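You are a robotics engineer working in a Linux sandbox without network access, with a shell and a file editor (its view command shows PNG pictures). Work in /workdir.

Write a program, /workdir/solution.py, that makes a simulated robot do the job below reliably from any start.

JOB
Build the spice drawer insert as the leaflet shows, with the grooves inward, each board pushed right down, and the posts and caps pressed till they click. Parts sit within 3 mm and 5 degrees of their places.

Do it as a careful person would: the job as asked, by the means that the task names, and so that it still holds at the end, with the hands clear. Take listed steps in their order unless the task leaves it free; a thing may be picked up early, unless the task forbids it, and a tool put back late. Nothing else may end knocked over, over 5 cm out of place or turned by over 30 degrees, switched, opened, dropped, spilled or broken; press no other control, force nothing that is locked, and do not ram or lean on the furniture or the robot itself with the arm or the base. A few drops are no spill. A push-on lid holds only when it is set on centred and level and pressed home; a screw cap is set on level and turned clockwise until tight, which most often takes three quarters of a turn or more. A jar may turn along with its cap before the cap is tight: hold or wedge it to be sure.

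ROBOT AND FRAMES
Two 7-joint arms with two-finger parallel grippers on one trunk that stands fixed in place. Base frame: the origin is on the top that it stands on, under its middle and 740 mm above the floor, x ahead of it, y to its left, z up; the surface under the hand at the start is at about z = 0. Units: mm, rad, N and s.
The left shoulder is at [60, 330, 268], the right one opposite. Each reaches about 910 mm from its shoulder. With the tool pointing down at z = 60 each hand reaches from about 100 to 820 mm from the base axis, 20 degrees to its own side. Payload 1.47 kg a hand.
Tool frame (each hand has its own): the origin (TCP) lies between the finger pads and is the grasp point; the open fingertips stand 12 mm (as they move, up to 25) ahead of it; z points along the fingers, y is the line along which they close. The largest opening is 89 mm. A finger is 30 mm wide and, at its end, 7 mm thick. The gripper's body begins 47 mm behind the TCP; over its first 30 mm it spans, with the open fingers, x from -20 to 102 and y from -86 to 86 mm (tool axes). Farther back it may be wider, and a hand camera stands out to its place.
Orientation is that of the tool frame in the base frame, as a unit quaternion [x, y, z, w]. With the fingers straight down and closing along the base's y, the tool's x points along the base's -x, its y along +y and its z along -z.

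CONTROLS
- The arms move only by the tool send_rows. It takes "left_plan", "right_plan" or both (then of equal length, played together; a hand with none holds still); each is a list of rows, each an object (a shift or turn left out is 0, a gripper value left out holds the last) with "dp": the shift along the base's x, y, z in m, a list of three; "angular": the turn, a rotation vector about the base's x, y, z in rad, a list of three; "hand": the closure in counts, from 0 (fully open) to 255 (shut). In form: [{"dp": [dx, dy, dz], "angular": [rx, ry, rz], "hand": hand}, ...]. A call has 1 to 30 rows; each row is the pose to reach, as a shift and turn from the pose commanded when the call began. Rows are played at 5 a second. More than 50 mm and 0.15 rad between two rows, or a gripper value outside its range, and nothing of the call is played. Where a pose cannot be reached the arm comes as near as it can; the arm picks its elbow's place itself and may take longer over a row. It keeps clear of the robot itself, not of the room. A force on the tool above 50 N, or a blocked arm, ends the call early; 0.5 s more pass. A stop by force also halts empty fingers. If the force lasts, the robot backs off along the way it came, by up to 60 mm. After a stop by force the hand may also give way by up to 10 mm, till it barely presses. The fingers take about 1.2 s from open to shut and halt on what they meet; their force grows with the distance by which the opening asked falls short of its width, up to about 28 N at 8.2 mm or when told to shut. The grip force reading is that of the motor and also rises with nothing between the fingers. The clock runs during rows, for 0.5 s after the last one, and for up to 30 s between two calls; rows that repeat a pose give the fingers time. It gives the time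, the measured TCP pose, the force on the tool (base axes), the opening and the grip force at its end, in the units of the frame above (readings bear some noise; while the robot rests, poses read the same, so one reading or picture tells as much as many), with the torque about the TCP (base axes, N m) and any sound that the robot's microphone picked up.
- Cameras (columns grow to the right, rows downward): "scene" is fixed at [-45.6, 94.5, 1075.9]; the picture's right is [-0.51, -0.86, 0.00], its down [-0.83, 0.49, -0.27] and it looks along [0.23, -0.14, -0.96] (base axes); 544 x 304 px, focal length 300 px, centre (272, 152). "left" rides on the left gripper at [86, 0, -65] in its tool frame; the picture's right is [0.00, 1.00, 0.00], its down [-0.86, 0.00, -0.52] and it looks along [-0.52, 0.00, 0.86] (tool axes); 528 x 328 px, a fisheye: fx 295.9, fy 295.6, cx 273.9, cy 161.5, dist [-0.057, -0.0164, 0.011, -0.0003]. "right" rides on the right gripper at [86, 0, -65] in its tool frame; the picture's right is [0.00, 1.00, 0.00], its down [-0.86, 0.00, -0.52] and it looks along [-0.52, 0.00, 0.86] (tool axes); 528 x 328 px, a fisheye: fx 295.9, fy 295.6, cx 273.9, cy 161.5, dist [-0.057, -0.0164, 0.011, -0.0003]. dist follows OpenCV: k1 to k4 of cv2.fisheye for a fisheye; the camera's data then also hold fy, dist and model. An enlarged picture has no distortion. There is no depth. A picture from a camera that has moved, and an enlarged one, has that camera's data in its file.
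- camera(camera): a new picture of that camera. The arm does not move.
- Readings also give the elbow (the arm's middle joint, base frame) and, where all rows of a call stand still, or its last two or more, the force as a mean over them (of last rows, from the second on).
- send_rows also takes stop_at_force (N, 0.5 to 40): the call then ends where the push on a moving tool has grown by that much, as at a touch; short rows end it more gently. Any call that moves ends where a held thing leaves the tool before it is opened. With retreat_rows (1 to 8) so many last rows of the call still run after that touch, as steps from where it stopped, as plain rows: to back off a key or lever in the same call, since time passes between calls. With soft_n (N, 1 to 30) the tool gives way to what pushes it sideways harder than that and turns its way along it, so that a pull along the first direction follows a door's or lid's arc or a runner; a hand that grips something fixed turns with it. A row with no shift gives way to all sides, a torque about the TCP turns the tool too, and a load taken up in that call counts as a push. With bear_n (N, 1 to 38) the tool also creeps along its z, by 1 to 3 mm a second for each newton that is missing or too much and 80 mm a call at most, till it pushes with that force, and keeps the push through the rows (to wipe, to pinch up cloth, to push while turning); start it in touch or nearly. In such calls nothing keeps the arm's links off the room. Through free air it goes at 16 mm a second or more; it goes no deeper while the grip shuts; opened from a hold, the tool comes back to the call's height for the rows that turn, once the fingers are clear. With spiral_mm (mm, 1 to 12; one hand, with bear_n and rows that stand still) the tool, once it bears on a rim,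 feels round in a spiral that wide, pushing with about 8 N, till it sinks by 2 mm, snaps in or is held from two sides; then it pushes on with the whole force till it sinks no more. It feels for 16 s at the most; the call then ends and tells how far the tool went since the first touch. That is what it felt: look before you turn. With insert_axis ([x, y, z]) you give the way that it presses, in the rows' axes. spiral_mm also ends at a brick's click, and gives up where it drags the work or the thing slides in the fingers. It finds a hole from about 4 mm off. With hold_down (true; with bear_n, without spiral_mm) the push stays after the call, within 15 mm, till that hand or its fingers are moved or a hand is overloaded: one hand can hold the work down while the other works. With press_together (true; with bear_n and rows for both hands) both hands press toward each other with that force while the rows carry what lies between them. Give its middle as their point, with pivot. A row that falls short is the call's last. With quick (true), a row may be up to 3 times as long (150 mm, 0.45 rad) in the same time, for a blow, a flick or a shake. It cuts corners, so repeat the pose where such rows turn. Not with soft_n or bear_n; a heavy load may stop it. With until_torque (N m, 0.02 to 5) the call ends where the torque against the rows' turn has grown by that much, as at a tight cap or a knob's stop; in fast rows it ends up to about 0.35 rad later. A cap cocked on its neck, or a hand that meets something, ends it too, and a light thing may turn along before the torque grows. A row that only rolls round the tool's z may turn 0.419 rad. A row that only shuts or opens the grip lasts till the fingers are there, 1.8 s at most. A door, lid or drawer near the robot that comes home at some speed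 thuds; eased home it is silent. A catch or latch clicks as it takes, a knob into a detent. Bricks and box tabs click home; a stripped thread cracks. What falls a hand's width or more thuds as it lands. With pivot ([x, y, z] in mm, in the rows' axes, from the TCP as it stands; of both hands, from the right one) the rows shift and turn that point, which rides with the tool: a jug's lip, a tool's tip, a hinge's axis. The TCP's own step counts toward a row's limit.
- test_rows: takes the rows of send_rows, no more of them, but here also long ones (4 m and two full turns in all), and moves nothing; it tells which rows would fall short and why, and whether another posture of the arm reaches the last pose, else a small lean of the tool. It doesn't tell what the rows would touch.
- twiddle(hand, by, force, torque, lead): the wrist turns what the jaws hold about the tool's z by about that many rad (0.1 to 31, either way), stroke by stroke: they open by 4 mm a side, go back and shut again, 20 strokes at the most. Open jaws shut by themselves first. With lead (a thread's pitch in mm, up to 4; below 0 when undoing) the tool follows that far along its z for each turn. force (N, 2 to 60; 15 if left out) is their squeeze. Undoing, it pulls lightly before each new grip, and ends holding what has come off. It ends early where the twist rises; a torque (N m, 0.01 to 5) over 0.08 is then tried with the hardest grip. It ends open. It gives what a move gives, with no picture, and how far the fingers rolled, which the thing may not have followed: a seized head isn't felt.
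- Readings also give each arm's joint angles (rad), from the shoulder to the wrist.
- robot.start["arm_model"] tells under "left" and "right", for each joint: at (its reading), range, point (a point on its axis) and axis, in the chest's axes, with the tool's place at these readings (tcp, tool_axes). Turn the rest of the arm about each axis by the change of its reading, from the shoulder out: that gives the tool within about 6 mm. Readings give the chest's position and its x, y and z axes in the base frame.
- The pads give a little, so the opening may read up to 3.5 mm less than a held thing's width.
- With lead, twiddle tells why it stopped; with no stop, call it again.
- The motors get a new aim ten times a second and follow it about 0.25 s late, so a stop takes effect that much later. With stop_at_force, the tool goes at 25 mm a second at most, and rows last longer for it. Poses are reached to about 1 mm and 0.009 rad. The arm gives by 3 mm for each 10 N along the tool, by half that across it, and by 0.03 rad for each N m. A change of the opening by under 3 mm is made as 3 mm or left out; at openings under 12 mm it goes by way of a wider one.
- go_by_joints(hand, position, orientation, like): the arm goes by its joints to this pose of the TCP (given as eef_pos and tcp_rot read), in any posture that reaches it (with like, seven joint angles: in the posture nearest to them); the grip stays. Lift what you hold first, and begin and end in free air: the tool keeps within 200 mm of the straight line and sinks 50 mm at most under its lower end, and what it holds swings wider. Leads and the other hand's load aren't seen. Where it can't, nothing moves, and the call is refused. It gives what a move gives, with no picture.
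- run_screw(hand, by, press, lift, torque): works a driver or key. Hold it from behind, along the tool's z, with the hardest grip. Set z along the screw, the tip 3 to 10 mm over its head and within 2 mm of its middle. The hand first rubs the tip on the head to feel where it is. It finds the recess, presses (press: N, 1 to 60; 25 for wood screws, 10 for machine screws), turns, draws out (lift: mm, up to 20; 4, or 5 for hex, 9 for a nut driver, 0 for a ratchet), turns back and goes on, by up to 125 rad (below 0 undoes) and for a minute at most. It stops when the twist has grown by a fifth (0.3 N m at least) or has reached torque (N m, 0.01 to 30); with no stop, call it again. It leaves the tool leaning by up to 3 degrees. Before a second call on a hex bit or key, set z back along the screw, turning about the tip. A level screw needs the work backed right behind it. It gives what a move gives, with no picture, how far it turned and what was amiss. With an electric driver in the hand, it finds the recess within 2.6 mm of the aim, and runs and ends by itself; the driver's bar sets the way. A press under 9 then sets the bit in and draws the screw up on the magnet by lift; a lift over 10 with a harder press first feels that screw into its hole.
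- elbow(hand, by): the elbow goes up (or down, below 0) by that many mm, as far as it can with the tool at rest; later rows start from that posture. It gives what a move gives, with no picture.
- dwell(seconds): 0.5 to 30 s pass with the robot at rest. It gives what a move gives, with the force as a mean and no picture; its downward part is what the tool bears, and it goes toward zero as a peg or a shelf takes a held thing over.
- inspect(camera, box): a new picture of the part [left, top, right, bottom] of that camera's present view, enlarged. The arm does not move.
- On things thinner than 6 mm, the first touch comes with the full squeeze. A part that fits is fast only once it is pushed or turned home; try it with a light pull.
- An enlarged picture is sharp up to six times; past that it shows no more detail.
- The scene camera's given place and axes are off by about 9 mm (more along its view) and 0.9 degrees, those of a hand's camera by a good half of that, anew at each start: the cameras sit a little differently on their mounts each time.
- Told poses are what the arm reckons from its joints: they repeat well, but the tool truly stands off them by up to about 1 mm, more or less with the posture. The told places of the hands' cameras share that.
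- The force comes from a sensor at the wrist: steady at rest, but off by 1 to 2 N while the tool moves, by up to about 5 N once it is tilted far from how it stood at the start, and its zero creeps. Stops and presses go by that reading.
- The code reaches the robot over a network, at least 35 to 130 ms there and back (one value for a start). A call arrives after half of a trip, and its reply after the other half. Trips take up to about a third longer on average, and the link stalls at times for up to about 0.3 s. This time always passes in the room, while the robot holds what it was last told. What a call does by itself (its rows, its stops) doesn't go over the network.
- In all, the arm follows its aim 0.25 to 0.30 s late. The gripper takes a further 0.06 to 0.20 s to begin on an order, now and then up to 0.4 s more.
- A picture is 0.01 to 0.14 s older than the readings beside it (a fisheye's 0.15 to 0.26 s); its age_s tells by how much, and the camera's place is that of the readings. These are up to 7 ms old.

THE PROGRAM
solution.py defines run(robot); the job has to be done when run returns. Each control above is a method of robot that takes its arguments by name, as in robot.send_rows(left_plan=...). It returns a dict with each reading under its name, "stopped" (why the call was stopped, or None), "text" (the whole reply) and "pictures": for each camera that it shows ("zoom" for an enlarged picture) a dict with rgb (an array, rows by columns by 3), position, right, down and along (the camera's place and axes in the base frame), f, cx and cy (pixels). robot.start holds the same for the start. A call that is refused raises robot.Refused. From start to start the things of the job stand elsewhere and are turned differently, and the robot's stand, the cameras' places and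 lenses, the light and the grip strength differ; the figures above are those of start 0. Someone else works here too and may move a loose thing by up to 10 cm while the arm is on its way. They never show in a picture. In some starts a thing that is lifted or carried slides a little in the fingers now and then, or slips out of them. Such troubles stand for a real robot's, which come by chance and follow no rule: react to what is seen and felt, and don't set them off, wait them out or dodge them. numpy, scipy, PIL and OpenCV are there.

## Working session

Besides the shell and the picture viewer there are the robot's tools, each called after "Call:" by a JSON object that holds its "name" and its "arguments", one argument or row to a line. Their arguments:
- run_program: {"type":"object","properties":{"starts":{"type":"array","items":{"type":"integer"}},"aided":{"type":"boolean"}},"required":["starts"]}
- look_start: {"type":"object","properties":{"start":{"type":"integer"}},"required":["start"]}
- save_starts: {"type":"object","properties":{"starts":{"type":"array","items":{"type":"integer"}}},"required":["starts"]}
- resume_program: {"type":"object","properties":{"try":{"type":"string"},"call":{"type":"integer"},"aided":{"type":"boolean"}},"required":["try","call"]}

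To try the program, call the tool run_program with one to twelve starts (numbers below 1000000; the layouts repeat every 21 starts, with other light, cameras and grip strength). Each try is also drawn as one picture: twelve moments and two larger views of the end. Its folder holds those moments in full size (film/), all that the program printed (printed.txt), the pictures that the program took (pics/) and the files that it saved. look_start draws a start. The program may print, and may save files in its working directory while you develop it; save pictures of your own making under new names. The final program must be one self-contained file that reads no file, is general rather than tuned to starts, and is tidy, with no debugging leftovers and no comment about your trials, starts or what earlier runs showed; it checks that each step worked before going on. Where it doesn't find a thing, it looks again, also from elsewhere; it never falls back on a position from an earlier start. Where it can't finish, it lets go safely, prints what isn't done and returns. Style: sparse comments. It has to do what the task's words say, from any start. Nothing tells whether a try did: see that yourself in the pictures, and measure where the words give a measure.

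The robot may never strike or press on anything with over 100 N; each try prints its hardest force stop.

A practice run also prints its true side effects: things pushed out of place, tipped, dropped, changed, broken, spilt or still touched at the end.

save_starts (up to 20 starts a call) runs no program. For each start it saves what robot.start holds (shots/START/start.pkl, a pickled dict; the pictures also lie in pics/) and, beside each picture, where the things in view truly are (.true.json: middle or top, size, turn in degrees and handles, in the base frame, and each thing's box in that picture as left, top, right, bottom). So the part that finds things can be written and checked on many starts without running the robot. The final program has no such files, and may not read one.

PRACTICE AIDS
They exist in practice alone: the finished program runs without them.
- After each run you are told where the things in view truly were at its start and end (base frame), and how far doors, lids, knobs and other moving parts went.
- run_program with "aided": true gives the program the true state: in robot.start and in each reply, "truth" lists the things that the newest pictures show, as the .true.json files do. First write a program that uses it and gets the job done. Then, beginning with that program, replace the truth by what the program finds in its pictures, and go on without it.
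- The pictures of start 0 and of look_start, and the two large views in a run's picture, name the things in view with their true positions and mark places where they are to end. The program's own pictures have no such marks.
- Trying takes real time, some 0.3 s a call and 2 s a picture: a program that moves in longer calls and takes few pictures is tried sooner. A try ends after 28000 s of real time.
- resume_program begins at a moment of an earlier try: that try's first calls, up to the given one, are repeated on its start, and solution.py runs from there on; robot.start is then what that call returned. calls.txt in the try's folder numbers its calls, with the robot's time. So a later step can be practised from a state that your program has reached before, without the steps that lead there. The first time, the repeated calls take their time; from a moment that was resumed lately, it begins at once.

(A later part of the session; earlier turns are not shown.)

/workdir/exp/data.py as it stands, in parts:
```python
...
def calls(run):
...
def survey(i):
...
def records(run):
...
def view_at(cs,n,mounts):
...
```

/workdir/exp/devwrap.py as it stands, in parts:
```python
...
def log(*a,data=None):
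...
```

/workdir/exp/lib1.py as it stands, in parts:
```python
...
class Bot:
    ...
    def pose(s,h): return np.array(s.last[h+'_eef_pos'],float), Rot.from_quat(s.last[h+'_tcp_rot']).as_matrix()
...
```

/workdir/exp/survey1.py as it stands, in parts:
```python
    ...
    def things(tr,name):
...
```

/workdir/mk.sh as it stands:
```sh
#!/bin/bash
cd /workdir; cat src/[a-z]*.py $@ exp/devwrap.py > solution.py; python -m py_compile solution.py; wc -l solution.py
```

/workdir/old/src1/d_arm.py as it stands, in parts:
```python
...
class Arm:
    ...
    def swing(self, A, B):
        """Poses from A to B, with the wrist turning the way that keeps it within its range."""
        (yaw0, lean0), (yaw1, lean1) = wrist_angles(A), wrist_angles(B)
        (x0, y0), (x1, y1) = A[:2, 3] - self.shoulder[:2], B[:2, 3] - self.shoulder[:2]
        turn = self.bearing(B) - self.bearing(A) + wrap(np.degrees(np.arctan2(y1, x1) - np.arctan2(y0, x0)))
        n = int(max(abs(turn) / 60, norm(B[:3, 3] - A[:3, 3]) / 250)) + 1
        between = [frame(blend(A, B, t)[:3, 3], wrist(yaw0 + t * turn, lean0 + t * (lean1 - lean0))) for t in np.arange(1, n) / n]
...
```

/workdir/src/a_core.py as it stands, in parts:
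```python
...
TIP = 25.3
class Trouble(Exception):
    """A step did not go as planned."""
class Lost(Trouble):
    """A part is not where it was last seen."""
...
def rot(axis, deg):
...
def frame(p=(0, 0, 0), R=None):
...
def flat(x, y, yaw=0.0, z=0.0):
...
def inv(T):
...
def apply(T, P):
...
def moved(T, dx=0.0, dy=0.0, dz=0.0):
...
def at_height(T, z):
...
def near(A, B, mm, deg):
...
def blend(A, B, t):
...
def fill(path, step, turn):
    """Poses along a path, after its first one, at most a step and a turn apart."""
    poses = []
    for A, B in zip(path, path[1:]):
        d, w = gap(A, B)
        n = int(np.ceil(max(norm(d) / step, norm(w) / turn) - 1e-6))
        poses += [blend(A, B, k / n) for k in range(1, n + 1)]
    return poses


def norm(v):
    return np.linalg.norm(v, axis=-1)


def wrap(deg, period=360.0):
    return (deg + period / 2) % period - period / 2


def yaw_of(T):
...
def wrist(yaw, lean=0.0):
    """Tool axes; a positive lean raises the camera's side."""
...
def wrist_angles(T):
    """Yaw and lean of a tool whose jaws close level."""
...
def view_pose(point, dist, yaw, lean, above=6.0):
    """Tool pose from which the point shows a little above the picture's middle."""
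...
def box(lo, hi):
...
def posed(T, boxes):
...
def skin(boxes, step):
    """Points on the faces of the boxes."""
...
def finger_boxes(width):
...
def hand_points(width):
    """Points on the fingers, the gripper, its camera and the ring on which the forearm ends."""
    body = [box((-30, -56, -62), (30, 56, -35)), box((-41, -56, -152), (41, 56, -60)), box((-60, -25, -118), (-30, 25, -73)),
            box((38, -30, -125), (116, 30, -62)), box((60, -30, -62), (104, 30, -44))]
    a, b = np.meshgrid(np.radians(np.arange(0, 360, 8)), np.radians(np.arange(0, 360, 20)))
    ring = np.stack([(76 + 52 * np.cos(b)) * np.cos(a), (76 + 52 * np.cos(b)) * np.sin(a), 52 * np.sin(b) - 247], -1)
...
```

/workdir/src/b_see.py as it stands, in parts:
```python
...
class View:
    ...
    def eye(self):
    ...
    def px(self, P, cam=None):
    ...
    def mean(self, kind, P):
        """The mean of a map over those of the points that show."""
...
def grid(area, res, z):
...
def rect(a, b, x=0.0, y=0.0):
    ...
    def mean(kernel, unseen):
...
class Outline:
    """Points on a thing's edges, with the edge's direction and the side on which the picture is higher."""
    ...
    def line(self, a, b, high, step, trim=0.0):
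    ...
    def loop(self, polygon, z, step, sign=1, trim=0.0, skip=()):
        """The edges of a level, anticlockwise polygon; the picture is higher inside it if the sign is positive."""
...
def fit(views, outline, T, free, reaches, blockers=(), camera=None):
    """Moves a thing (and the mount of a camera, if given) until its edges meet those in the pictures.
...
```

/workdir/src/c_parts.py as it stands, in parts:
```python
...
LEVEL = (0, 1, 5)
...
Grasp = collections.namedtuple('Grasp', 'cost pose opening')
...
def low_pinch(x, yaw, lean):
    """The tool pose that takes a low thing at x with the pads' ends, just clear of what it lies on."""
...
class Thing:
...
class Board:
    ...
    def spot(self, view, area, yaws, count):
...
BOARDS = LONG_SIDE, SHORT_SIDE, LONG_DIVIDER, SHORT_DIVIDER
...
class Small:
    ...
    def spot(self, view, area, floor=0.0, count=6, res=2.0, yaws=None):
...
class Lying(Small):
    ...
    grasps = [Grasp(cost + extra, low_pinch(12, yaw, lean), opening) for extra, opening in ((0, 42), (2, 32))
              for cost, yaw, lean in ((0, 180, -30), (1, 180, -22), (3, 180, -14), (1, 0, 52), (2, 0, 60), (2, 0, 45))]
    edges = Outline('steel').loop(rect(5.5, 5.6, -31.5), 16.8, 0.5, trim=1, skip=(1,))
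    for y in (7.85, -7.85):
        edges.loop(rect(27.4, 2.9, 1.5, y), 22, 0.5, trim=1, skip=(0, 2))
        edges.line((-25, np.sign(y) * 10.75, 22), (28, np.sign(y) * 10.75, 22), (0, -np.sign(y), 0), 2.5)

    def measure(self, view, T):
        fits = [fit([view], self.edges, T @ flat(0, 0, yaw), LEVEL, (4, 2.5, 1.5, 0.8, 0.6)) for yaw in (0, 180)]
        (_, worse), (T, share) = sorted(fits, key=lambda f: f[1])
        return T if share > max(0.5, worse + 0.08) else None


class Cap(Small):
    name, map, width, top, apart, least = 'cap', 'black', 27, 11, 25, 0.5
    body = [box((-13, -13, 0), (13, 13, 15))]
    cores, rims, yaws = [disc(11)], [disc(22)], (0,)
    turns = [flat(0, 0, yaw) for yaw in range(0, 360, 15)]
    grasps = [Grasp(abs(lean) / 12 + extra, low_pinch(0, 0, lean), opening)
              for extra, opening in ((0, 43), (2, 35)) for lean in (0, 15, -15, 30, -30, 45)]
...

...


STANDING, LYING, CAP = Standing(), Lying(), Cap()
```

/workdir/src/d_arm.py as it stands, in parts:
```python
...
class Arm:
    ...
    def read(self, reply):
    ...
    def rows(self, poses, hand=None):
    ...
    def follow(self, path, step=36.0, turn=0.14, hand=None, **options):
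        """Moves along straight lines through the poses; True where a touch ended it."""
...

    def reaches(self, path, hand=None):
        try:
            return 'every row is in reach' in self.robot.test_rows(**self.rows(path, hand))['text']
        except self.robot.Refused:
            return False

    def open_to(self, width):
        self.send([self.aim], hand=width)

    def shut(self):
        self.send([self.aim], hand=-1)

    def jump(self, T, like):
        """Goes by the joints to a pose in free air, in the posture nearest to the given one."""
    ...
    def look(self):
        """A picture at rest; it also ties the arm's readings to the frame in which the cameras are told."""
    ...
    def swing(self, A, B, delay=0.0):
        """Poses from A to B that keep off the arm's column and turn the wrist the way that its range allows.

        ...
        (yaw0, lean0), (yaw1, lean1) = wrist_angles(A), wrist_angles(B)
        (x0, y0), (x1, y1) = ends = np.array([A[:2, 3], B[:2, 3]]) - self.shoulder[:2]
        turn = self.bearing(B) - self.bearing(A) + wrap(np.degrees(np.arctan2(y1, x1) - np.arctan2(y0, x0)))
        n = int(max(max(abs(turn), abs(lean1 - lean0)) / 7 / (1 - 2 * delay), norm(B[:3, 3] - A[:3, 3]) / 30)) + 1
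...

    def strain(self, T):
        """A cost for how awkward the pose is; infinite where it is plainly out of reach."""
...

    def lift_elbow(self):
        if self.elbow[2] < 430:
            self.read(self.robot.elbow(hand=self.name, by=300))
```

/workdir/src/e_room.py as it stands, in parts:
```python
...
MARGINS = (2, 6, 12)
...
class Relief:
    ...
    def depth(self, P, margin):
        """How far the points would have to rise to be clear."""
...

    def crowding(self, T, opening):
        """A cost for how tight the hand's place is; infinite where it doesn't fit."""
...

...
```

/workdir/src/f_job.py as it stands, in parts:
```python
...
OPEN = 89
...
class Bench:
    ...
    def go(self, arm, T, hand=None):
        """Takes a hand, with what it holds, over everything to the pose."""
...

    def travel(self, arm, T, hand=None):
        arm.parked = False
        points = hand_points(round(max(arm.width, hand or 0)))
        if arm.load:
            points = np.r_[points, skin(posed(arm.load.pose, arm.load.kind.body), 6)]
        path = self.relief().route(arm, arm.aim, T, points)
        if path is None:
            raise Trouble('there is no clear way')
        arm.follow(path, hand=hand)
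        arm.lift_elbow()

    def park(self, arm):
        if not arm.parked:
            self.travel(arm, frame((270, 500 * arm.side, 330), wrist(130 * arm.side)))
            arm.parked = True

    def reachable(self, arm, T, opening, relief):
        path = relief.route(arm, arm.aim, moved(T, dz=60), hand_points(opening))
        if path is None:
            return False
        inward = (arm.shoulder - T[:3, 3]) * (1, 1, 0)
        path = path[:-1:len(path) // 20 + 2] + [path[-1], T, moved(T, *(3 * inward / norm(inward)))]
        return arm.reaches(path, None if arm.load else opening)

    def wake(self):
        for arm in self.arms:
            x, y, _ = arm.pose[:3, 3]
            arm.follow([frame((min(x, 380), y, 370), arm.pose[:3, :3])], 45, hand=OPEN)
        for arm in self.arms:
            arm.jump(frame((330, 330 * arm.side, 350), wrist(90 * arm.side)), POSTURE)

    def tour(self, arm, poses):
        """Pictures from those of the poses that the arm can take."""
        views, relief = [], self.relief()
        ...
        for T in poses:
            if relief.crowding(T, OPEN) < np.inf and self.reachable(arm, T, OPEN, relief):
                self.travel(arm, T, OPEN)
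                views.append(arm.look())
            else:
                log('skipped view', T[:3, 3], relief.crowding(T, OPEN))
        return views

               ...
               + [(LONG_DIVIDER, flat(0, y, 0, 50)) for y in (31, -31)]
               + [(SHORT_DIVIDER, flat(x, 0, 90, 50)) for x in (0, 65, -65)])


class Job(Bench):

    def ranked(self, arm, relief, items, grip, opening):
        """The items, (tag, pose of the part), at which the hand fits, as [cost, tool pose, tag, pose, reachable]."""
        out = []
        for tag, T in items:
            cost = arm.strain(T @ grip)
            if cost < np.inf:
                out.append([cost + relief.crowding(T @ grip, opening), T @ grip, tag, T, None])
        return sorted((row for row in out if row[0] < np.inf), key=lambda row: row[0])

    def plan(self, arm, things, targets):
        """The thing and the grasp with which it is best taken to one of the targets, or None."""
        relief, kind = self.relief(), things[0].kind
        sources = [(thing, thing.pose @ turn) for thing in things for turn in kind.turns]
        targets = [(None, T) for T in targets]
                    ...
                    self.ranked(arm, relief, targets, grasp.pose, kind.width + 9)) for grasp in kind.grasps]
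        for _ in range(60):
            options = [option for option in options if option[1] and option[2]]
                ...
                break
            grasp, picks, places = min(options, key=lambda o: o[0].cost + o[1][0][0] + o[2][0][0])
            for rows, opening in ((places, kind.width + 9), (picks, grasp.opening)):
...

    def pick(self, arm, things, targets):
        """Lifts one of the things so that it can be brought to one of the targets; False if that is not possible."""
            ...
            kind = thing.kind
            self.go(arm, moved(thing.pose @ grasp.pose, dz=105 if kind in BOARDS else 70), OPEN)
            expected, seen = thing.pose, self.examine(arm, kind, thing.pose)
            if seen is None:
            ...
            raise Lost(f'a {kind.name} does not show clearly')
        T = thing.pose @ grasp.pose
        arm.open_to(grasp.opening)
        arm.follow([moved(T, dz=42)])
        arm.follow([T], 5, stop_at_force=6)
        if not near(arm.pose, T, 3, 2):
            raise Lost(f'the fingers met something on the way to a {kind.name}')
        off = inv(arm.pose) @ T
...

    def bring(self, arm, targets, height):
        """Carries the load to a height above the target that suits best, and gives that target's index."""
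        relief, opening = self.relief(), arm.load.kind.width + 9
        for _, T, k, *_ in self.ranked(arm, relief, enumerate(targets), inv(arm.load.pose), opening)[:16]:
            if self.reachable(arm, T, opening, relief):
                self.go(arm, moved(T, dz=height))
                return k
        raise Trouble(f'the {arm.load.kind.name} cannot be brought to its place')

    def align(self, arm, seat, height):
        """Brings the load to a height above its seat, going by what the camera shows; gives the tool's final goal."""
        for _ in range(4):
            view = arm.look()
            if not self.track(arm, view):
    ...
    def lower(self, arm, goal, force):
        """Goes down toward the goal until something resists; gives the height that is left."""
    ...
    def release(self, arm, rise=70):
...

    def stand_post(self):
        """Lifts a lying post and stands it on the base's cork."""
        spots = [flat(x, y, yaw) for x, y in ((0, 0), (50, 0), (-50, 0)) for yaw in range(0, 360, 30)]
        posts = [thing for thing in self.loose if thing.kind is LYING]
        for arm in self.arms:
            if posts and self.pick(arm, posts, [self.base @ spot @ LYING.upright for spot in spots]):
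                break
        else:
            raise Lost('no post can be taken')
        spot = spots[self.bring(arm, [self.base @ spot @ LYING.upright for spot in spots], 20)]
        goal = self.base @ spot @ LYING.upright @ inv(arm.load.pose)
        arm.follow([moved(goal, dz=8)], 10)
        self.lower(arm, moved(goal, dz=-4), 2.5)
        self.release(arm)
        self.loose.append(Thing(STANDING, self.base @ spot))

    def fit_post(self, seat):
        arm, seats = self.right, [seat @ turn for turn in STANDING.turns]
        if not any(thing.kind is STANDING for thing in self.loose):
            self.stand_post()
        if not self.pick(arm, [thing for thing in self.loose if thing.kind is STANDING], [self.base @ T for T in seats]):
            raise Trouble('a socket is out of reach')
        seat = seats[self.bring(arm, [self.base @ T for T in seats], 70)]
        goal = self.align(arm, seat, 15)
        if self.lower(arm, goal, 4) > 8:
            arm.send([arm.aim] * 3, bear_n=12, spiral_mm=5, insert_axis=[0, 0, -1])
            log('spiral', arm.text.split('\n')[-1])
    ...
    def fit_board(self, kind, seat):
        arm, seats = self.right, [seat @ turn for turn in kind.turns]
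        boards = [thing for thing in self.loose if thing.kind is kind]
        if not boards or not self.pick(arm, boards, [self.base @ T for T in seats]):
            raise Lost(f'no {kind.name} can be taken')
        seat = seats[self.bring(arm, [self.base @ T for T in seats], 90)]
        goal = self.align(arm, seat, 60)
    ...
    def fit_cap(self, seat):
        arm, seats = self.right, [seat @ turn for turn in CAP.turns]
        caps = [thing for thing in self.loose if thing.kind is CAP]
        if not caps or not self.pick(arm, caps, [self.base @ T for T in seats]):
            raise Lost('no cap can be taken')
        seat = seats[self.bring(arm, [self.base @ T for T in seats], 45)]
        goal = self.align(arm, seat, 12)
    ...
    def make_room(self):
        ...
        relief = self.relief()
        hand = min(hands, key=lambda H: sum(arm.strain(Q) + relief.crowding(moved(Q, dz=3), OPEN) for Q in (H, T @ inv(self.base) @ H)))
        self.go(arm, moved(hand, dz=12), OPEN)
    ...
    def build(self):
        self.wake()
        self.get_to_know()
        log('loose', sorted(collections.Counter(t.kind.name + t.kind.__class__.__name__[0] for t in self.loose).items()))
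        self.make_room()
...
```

View /workdir/tmp/s.png

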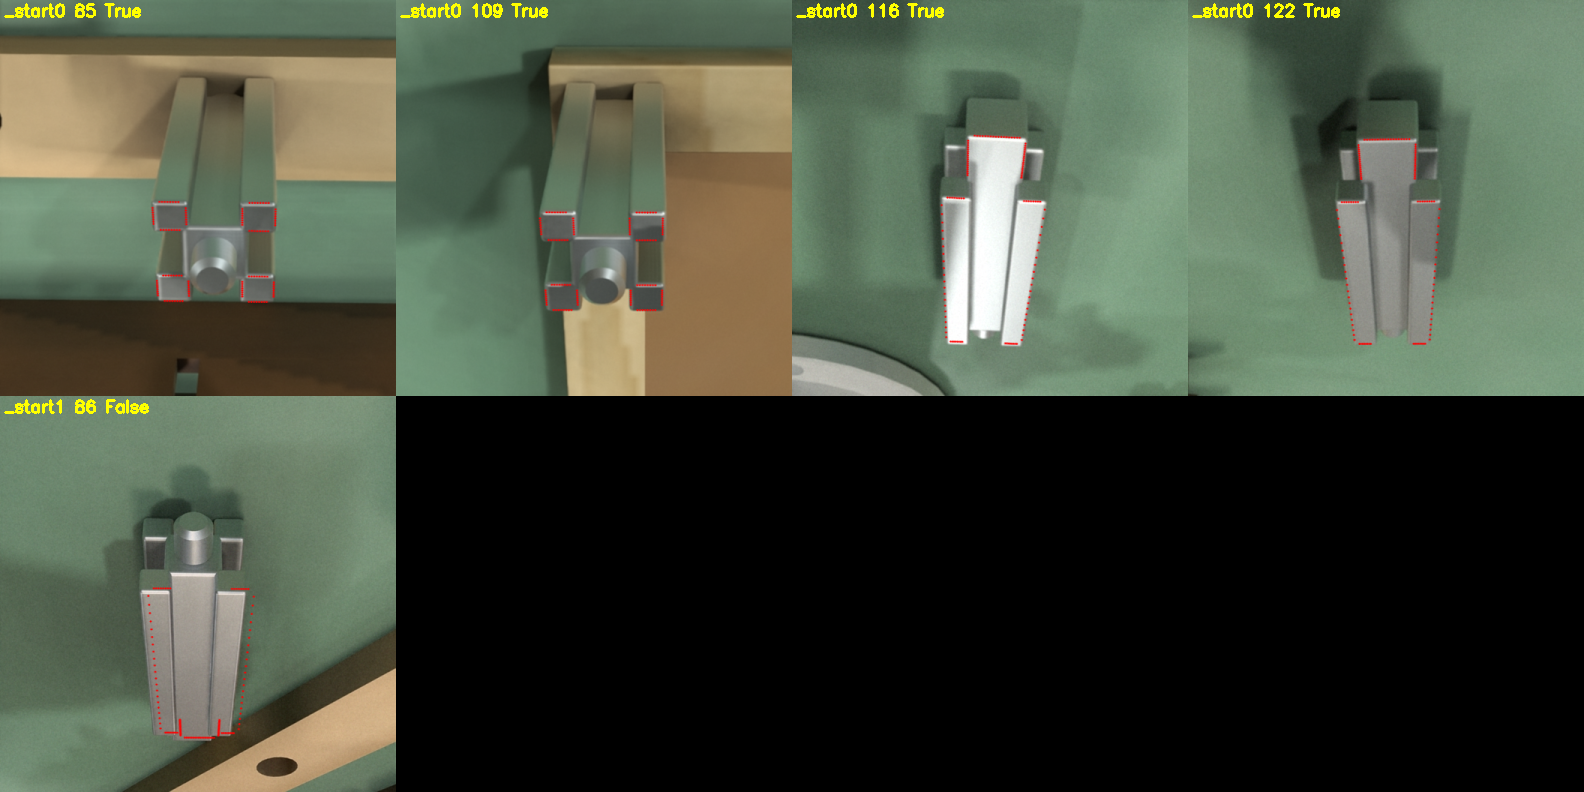

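```bash
cd /workdir && python - <<'E'
s=open('src/c_parts.py').read()
i=s.index("    edges = Outline('steel').loop(rect(5.5, 5.6, -31.5)"); j=s.index('class Cap')
s=s[:i]+'''    edges = Outline('steel').loop(rect(5.5, 5.6, -31.5), 16.8, 0.5, trim=1, skip=(1,))
    for y in (7.85, -7.85):
        edges.loop(rect(27.4, 2.9, 1.5, y), 22, 0.5, trim=1, skip=(0, 2))
        edges.line((-25, np.sign(y) * 10.75, 22), (28, np.sign(y) * 10.75, 22), (0, -np.sign(y), 0), 2.5)

    def fits(self, view, T):
        """The post fitted either way round, as (pose, share), the better one first."""
        poses = T, T @ flat(0, 0, 180)
        return sorted((fit([view], self.edges, Q, LEVEL, (4, 2.5, 1.5, 0.8, 0.6), posed(Q, [box((-24.5, -9, 0), (27.5, 9, 20))]))
                       for Q in poses), key=lambda f: -f[1])

    def measure(self, view, T):
        (T, share), (_, worse) = self.fits(view, T)
        return T if share > max(0.6, worse + 0.08) else None


'''+s[j:]
open('src/c_parts.py','w').write(s)
E
cat > tmp/b4.py <<'E'
exec(open('/workdir/exp/data.py').read())
for run in ('runs/021_start0','runs/021_start1'):
    cs=calls(run)
    for n,tag,d,m in records(run):
        if tag=='examine' and d[0]=='Lying':
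            v=view_at(cs,n,m); print([round(f[1],2) for f in LYING.fits(v,d[1])])
M=pickle.load(open('tmp/mounts.pkl','rb')); st=[]
for i in range(20):
    V=survey(i); V['Rcal0'].camera.mount,T=M[i,'right']; V['Lcal0'].camera.mount,T=M[i,'left']
    for tag,area in (('Lpost0',(200,680,-20,420)),('Lpost1',(-80,400,50,420))):
        v=V[tag]
        for sc,T in LYING.spot(v,area):
            for z in v.zooms:
                if norm(z.px(T[:3,3]+(0,0,20))-264)<130:
                    a=LYING.fits(z,T); b=LYING.fits(v,T)
                    ends=[v.mean('steel',apply(T,grid((s*33-3,s*33+3.1,-5,5.1),1.,14.))) for s in (1,-1)]
                    st.append((a[0][1],a[1][1],b[0][1],b[1][1],a[0][0][:3,0]@b[0][0][:3,0]>0,(ends[1]-ends[0])*np.sign(a[0][0][:3,0]@T[:3,0]),sc))
st=np.array(st); print(len(st)); print(np.percentile(st,[0,5,50,95,100],axis=0)); print(np.sort(st[:,0]-st[:,1])[:8], st[:,4].mean(), (st[:,5]>0).mean())
E
python tmp/b4.py
```

```text
[np.float64(0.83), np.float64(0.3)]
[np.float64(0.85), np.float64(0.5)]
[np.float64(0.78), np.float64(0.67)]
51
[[ 0.28  0.2   0.6   0.39  0.   -0.13  0.9 ]
 [ 0.61  0.23  0.85  0.43  1.    0.1   0.97]
 [ 0.88  0.4   0.97  0.56  1.    0.4   0.99]
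 [ 1.    0.58  1.    0.71  1.    0.78  1.  ]
 [ 1.    0.65  1.    0.72  1.    0.87  1.  ]]
[0.04 0.25 0.3  0.3  0.3  0.3  0.31 0.34] 0.9607843137254902 0.9803921568627451
```

```bash
cd /workdir && python - <<'E'
s=open('src/a_core.py').read()
i=s.index('    a, b = np.meshgrid(np.radians')
s=s[:i]+'''    return np.r_[skin(finger_boxes(width), 7), skin(body, 10), skin([box((-46, -46, -292), (46, 46, -150))], 16)]


RING = np.array([rot('z', a) @ ((76, 0, -247) + rot('y', b) @ (52, 0, 0)) for a in range(0, 360, 8) for b in range(0, 360, 20)])


'''
s=s.replace('"""Points on the fingers, the gripper, its camera and the ring on which the forearm ends."""','"""Points on the fingers, the gripper, its camera and the wrist."""')
open('src/a_core.py','w').write(s)

s=open('src/d_arm.py').read()
s=s.replace('''    def reaches(self, path, hand=None):
        try:
            return 'every row is in reach' in self.robot.test_rows(**self.rows(path, hand))['text']
        except self.robot.Refused:
            return False
''','''    def reaches(self, path, hand=None):
        """True if the arm can follow the path, False if it cannot take its last pose at all, else None."""
        try:
            text = self.robot.test_rows(**self.rows(path, hand))['text']
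        except self.robot.Refused:
            return None
        return True if 'every row is in reach' in text else False if 'no clear posture' in text else None

    def points(self, T, opening):
        """Points on the hand and on the ring where the forearm may end, which lies on the shoulder's side."""
        inward = np.cross(np.cross((0, 0, 1), apply(T, (0, 0, -247)) - self.shoulder), T[:3, 2]) @ T[:3, :3]
        return apply(T, np.r_[hand_points(round(opening)), RING[RING[:, :2] @ inward[:2] > -10 * norm(inward)]])
''')
s=s.replace('''        (x0, y0), (x1, y1) = ends = np.array([A[:2, 3], B[:2, 3]]) - self.shoulder[:2]
''','''        (x0, y0), (x1, y1) = A[:2, 3] - self.shoulder[:2], B[:2, 3] - self.shoulder[:2]
''')
i=s.index("        poses = []\n        for t in np.arange(1, n) / n:"); j=s.index("    def strain")
s=s[:i]+'''        poses = []
        for t in np.arange(1, n) / n:
            s = np.clip((t - delay) / (1 - 2 * delay), 0, 1)
            T = frame(blend(A, B, t)[:3, 3], wrist(yaw0 + s * turn, lean0 + s * (lean1 - lean0)))
            poses.append(self.outward(T, min(250, self.radius(A) + 10 * n * t, self.radius(B) + 10 * n * (1 - t))))
        return [A] + poses + [B]

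    def radius(self, T):
        """How far the nearer of fingertips and wrist is from the column."""
        return norm(apply(T, ((0, 0, TIP), (0, 0, -247)))[:, :2] - self.shoulder[:2]).min()

    def outward(self, T, radius):
        out = apply(T, (0, 0, -100))[:2] - self.shoulder[:2]
        return moved(T, *(out / norm(out) * max(0, radius - self.radius(T))))

'''+s[j:]
s=s.replace("if self.elbow[2] < 430:","if self.elbow[2] < 400:")
open('src/d_arm.py','w').write(s)

s=open('src/e_room.py').read()
i=s.index("    def crowding")
s=s[:i]+'''    def crowding(self, P):
        """A cost for how tight the place of the points is; infinite where they don't fit."""
        return next((cost for margin, cost in zip(MARGINS[::-1], (0, 0.5, 3)) if self.depth(P, margin) < -0.5), np.inf)

    def over(self, poses, points):
        """The poses, raised so that the points of each pass over all that lies between, or None."""
        depths = np.array([[self.depth(P, margin) for margin in (12, 2)] for P in points])
        z = [T[2, 3] for T in poses] + np.maximum(np.where(depths[:, 0] < 300, *depths.T) + 15, 0)
        z = np.maximum(z, np.maximum(np.r_[z[1:], 0], np.r_[0, z[:-1]]) - 10)
        z = np.minimum(np.maximum.accumulate(z), np.maximum.accumulate(z[::-1])[::-1])
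        return [at_height(T, height) for T, height in zip(poses, z)] + poses[-1:] if z.max() < 480 else None


'''
open('src/e_room.py','w').write(s)

s=open('src/c_parts.py').read()
s=s.replace('''    def fits(self, view, T):
        """The post fitted either way round, as (pose, share), the better one first."""
        poses = T, T @ flat(0, 0, 180)
        return sorted((fit([view], self.edges, Q, LEVEL, (4, 2.5, 1.5, 0.8, 0.6), posed(Q, [box((-24.5, -9, 0), (27.5, 9, 20))]))
                       for Q in poses), key=lambda f: -f[1])

    def measure(self, view, T):
        (T, share), (_, worse) = self.fits(view, T)
''','''    def spot(self, view, *args):
        tenon = grid((-36, -29.9, -5, 5.1), 1.0, 14.0)
        return [(score, max((T, T @ flat(0, 0, 180)), key=lambda Q: np.nan_to_num(view.mean('steel', apply(Q, tenon)))))
                for score, T in super().spot(view, *args)]

    def measure(self, view, T):
        rails = [box((-24.5, -9, 0), (27.5, 9, 20))]
        fits = [fit([view], self.edges, Q, LEVEL, (4, 2.5, 1.5, 0.8, 0.6), posed(Q, rails)) for Q in (T, T @ flat(0, 0, 180))]
        (_, worse), (T, share) = sorted(fits, key=lambda f: f[1])
''')
s=s.replace('''for cost, yaw, lean in ((0, 180, -30), (1, 180, -22), (3, 180, -14), (1, 0, 52), (2, 0, 60), (2, 0, 45))]
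''','''for cost, yaw, lean in ((0, 180, -30), (1, 180, -22), (3, 180, -14), (1, 0, 52), (2, 0, 60), (2, 0, 45))]
    grasps += [Grasp(abs(lean) / 12 + extra, low_pinch(0, yaw, lean), opening) for extra, opening in ((1, 42), (3, 32))
               for yaw, lean in ((0, 0), (180, 0), (0, 25), (180, 25), (180, 50), (0, -15), (0, -30))]
''')
open('src/c_parts.py','w').write(s)

s=open('src/f_job.py').read()
i=s.index("    def travel("); j=s.index("    def wake")
s=s[:i]+'''    def travel(self, arm, T, hand=None):
        path = self.way(arm, T, hand, self.relief())
        if path is None:
            raise Trouble('there is no clear way')
        arm.parked = False
        arm.follow(path, hand=hand)
        arm.lift_elbow()

    def way(self, arm, T, hand, relief, then=()):
        """A path to the pose that is clear and that the arm can follow, and follow on from, or None."""
        A, opening = arm.aim, max(arm.width, hand or 0)
        load = skin(posed(arm.load.pose, arm.load.kind.body), 6) if arm.load else np.zeros((0, 3))
        wide = [at_height(arm.outward(Q, 340), max(Q[2, 3], 200)) for Q in (A, T)]
        for via, delay in (([], 0), (wide, 0), ([], 0.3), (wide, 0.4)):
            poses = [Q for a, b in zip([A] + via, via + [T]) for Q in arm.swing(a, b, delay)]
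            path = relief.over(poses, [np.r_[arm.points(Q, opening), apply(Q, load)] for Q in poses])
            if path:
                verdict = arm.reaches(path[:-1:len(path) // 26 + 1] + [T, *then], hand)
                if verdict is not None:
                    return path if verdict else None
        return None

    def park(self, arm):
        if not arm.parked:
            self.travel(arm, frame((290, 510 * arm.side, 330), wrist(130 * arm.side)))
            arm.parked = True

    def reachable(self, arm, T, opening, relief):
        inward = (arm.shoulder - T[:3, 3]) * (1, 1, 0)
        then = T, moved(T, *(3 * inward / norm(inward)))
        return self.way(arm, moved(T, dz=60), None if arm.load else opening, relief, then) is not None

'''+s[j:]
s=s.replace("""            if relief.crowding(T, OPEN) < np.inf and self.reachable(arm, T, OPEN, relief):
                self.travel(arm, T, OPEN)
                views.append(arm.look())
            else:
                log('skipped view', T[:3, 3], relief.crowding(T, OPEN))
""","""            if self.visit(arm, T, relief):
                views.append(arm.look())
            else:
                log('skipped view', T[:3, 3], relief.crowding(arm.points(T, OPEN)))
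""")
s=s.replace('''    def tour(''','''    def visit(self, arm, T, relief):
        """Takes the open hand to the pose if it can be there."""
        possible = arm.strain(T) + relief.crowding(arm.points(T, OPEN)) < np.inf and self.way(arm, T, OPEN, relief)
        if possible:
            self.travel(arm, T, OPEN)
        return bool(possible)

    def tour(''')
i=s.index("    def ranked("); j=s.index("        for _ in range(60):")
s=s[:i]+'''    def ranked(self, arm, relief, items, grip, opening):
        """The items, (cost, pose of the part, tag), at which the hand fits, the cheapest first."""
        choices = [Choice(cost + arm.strain(T @ grip), T @ grip, T, tag) for cost, T, tag in items]
        choices = [c._replace(cost=c.cost + relief.crowding(arm.points(c.tool, opening))) for c in choices if c.cost < np.inf]
        return sorted((c for c in choices if c.cost < np.inf), key=lambda c: c.cost)

    def plan(self, arm, things, targets):
        """The thing and the grasp with which it is best taken to one of the targets, or None."""
        relief, kind, checked = self.relief(), things[0].kind, []
        sources = [(0, thing.pose @ turn, thing) for thing in things for turn in kind.turns]
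        options = [(grasp, self.ranked(arm, relief, sources, grasp.pose, grasp.opening)) for grasp in kind.grasps]
        options = [(grasp, picks, self.ranked(arm, relief, targets, grasp.pose, kind.width + 9)) for grasp, picks in options if picks]
'''+s[j:]
i=s.index("            grasp, picks, places = min("); j=s.index("    def pick(")
s=s[:i]+'''            grasp, picks, places = min(options, key=lambda o: o[0].cost + o[1][0].cost + o[2][0].cost)
            for choices, opening in ((picks, grasp.opening), (places, kind.width + 9)):
                if not any(choices[0] is c for c in checked):
                    if not self.reachable(arm, choices[0].tool, opening, relief):
                        del choices[0]
                        break
                    checked.append(choices[0])
            else:
                thing = picks[0].tag
                thing.pose = picks[0].part
                log('plan', arm.name, kind.name, _, np.round([grasp.cost, picks[0].cost, places[0].cost], 1), np.round(picks[0].tool[:2, 3]), np.round(wrist_angles(picks[0].tool)), np.round(wrist_angles(places[0].tool)))
                return thing, grasp
        return None

'''+s[j:]
s=s.replace('''            self.go(arm, moved(thing.pose @ grasp.pose, dz=105 if kind in BOARDS else 70), OPEN)
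''','''            T = thing.pose @ grasp.pose
            yaw, lean = wrist_angles(T)
            if kind is not LYING or lean > 0 or not self.visit(arm, view_pose(thing.pose[:3, 3], 190, yaw, 10), self.relief()):
                self.go(arm, moved(T, dz=105 if kind in BOARDS else 70), OPEN)
''')
s=s.replace('''        arm.open_to(grasp.opening)
        arm.follow([moved(T, dz=42)])
''','''        arm.open_to(grasp.opening)
        if not near(arm.aim, T, 120, 15):
            self.travel(arm, moved(T, dz=70))
        arm.follow([moved(T, dz=42)])
''')
i=s.index("    def bring("); j=s.index("    def align(")
s=s[:i]+'''    def bring(self, arm, targets, height):
        """Carries the load to a height above the target that suits best, and gives that target's tag."""
        relief, opening = self.relief(), arm.load.kind.width + 9
        for choice in self.ranked(arm, relief, targets, inv(arm.load.pose), opening)[:24]:
            if self.reachable(arm, choice.tool, opening, relief):
                self.go(arm, moved(choice.tool, dz=height))
                return choice.tag
        raise Trouble(f'the {arm.load.kind.name} cannot be brought to its place')

    def seats(self, kind, seat):
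        return [(0, self.base @ seat @ turn, seat @ turn) for turn in kind.turns]

'''+s[j:]
i=s.index("    def stand_post("); j=s.index("        goal = self.align(arm, seat, 15)")
s=s[:i]+'''    def stand_post(self):
        """Lifts a lying post and stands it on the base's cork, or lays it there if the hand cannot turn it up."""
        spots = [self.base @ flat(x, y, yaw) for x, y in ((0, 0), (50, 0), (-50, 0)) for yaw in range(0, 360, 30)]
        posts = [thing for thing in self.loose if thing.kind is LYING]
        standing = [(0, T @ LYING.upright, Thing(STANDING, T)) for T in spots]
        lying = [(20, T, Thing(LYING, T)) for T in spots[:12]]
        for arm, targets in itertools.product(self.arms, (standing + lying,)):
            if posts and self.pick(arm, posts, targets):
                break
        else:
            raise Lost('no post can be taken')
        post = self.bring(arm, targets, 20)
        goal = post.pose @ (LYING.upright if post.kind is STANDING else np.eye(4)) @ inv(arm.load.pose)
        arm.follow([moved(goal, dz=8)], 10)
        self.lower(arm, moved(goal, dz=-4), 2.5)
        self.release(arm)
        self.loose.append(post)

    def fit_post(self, seat):
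        arm = self.right
        while not any(thing.kind is STANDING for thing in self.loose):
            self.stand_post()
        if not self.pick(arm, [thing for thing in self.loose if thing.kind is STANDING], self.seats(STANDING, seat)):
            raise Trouble('a socket is out of reach')
        seat = self.bring(arm, self.seats(STANDING, seat), 70)
'''+s[j:]
s=s.replace('''        arm, seats = self.right, [seat @ turn for turn in kind.turns]
''','''        arm = self.right
''').replace("self.pick(arm, boards, [self.base @ T for T in seats])","self.pick(arm, boards, self.seats(kind, seat))").replace("seats[self.bring(arm, [self.base @ T for T in seats], 90)]","self.bring(arm, self.seats(kind, seat), 90)")
s=s.replace('''        arm, seats = self.right, [seat @ turn for turn in CAP.turns]
''','''        arm = self.right
''').replace("self.pick(arm, caps, [self.base @ T for T in seats])","self.pick(arm, caps, self.seats(CAP, seat))").replace("seats[self.bring(arm, [self.base @ T for T in seats], 45)]","self.bring(arm, self.seats(CAP, seat), 45)")
s=s.replace("relief.crowding(moved(Q, dz=3), OPEN)","relief.crowding(arm.points(moved(Q, dz=3), OPEN))")
s=s.replace('''class Job(Bench):
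''','''Choice = collections.namedtuple('Choice', 'cost tool part tag')


class Job(Bench):
''').replace("for x in (0, 65, -65)])\n\n\nChoice","for x in (0, 65, -65)])\n\nChoice")
s=s.replace("        self.wake()\n","        self.wake()\n        log('pole', self.right.robot.test_rows(**self.right.rows([frame((200, 0, 350), wrist(-90)), frame((-30, 20, 350), wrist(-90))]))['text'])\n")
open('src/f_job.py','w').write(s)
E
cat > lg.sh <<'E'
#!/bin/bash
# lg.sh run [grep -v pattern]
for d in /workdir/runs/$1*/; do echo "== $(basename $d)"; grep -E '^[0-9]+ [0-9]+s' $d/log.txt | grep -vE "${2:-XXXX}" | grep -v 'as far as the arm can: row 1$' | sed -E 's/array//g; s/ +/ /g' | cut -c1-200; done
E
chmod +x lg.sh; ./mk.sh
```

```text
1354 solution.py
```

Call:
{"name": "run_program", "arguments": {
  "starts": [0,15],
  "aided": true
}}

```text
start 0: the program ran to its end; ended at 195 s after 165 calls; force stops 0; side effects: none; picture: runs/022_start0/film.png
truly, at the start (base frame, mm): insert base middle [328.0, -197.0, 6.0], turned -93.0 degrees; long side middle [310.0, 55.0, 28.0], turned 0.0 degrees; short side middle [275.0, -380.0, 28.0], turned 0.0 degrees; long divider middle [310.0, 125.0, 25.0], turned 0.0 degrees; long side middle [310.0, 20.0, 28.0], turned 0.0 degrees; short side middle [275.0, -415.0, 28.0], turned -180.0 degrees; long divider middle [310.0, 90.0, 25.0], turned 0.0 degrees; short divider middle [275.0, -450.0, 25.0], turned 0.0 degrees; short divider middle [275.0, -485.0, 25.0], turned 0.0 degrees; short divider middle [275.0, -520.0, 25.0], turned 0.0 degrees; corner post middle [59.0, 183.0, 11.0], turned 180.0 degrees; post cap middle [190.0, -614.0, 8.0], turned 159.0 degrees; corner post middle [190.0, 273.0,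 11.0], turned -7.0 degrees; post cap middle [262.0, -566.0, 8.0], turned -88.0 degrees; corner post middle [320.0, 190.0, 39.0], turned -90.0 degrees; post cap middle [316.0, -585.0, 8.0], turned -41.0 degrees
truly, at the end (base frame, mm): insert base middle [328.0, -197.0, 6.0], turned -93.0 degrees; long side middle [310.0, 55.0, 28.0], turned 0.0 degrees; short side middle [275.0, -380.0, 28.0], turned 0.0 degrees; long divider middle [310.0, 125.0, 25.0], turned 0.0 degrees; long side middle [310.0, 20.0, 28.0], turned 0.0 degrees; short side middle [275.0, -415.0, 28.0], turned -180.0 degrees; long divider middle [310.0, 90.0, 25.0], turned 0.0 degrees; short divider middle [275.0, -450.0, 25.0], turned 0.0 degrees; short divider middle [275.0, -485.0, 25.0], turned 0.0 degrees; short divider middle [275.0, -520.0, 25.0], turned 0.0 degrees; corner post middle [59.0, 183.0, 11.0], turned 180.0 degrees; post cap middle [190.0, -614.0, 8.0], turned 159.0 degrees; corner post middle [190.0, 273.0, 11.0], turned -7.0 degrees; post cap middle [262.0, -566.0, 8.0], turned -88.0 degrees; corner post middle [239.0, -58.0, 39.0], turned -93.0 degrees; corner post middle [325.0, -247.0, 50.0], turned 117.0 degrees
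not done: a post is not where it was

start 15: the program ran to its end; ended at 131 s after 102 calls; force stops 0; side effects: none; picture: runs/022_start15/film.png
truly, at the start (base frame, mm): insert base middle [244.0, -191.0, 6.0], turned -94.0 degrees; long side middle [310.0, 55.0, 28.0], turned 0.0 degrees; short side middle [275.0, -380.0, 28.0], turned 0.0 degrees; long divider middle [310.0, 125.0, 25.0], turned 0.0 degrees; long side middle [310.0, 20.0, 28.0], turned 0.0 degrees; short side middle [275.0, -415.0, 28.0], turned -180.0 degrees; long divider middle [310.0, 90.0, 25.0], turned 0.0 degrees; short divider middle [275.0, -450.0, 25.0], turned 0.0 degrees; short divider middle [275.0, -485.0, 25.0], turned 0.0 degrees; short divider middle [275.0, -520.0, 25.0], turned 0.0 degrees; corner post middle [119.0, 126.0, 11.0], turned 31.0 degrees; post cap middle [139.0, -464.0, 8.0], turned 74.0 degrees; post cap middle [222.0, -695.0, 8.0], turned 154.0 degrees; corner post middle [305.0, 270.0, 11.0], turned 155.0 degrees; post cap middle [301.0, -651.0, 8.0], turned 103.0 degrees; corner post middle [380.0, 190.0, 39.0], turned -90.0 degrees
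truly, at the end (base frame, mm): insert base middle [273.0, -166.0, 6.0], turned -83.0 degrees; long side middle [310.0, 55.0, 28.0], turned 0.0 degrees; short side middle [275.0, -380.0, 28.0], turned 0.0 degrees; long divider middle [310.0, 125.0, 25.0], turned 0.0 degrees; long side middle [310.0, 20.0, 28.0], turned 0.0 degrees; short side middle [275.0, -415.0, 28.0], turned -180.0 degrees; long divider middle [310.0, 90.0, 25.0], turned 0.0 degrees; short divider middle [275.0, -450.0, 25.0], turned 0.0 degrees; short divider middle [275.0, -485.0, 25.0], turned 0.0 degrees; short divider middle [275.0, -520.0, 25.0], turned 0.0 degrees; corner post middle [119.0, 126.0, 11.0], turned 31.0 degrees; post cap middle [139.0, -464.0, 8.0], turned 74.0 degrees; corner post middle [78.0, 230.0, 11.0], turned -48.0 degrees; post cap middle [222.0, -695.0, 8.0], turned 154.0 degrees; corner post middle [305.0, 270.0, 11.0], turned 155.0 degrees; post cap middle [301.0, -651.0, 8.0], turned 103.0 degrees
not done: the part slipped out of the fingers
```

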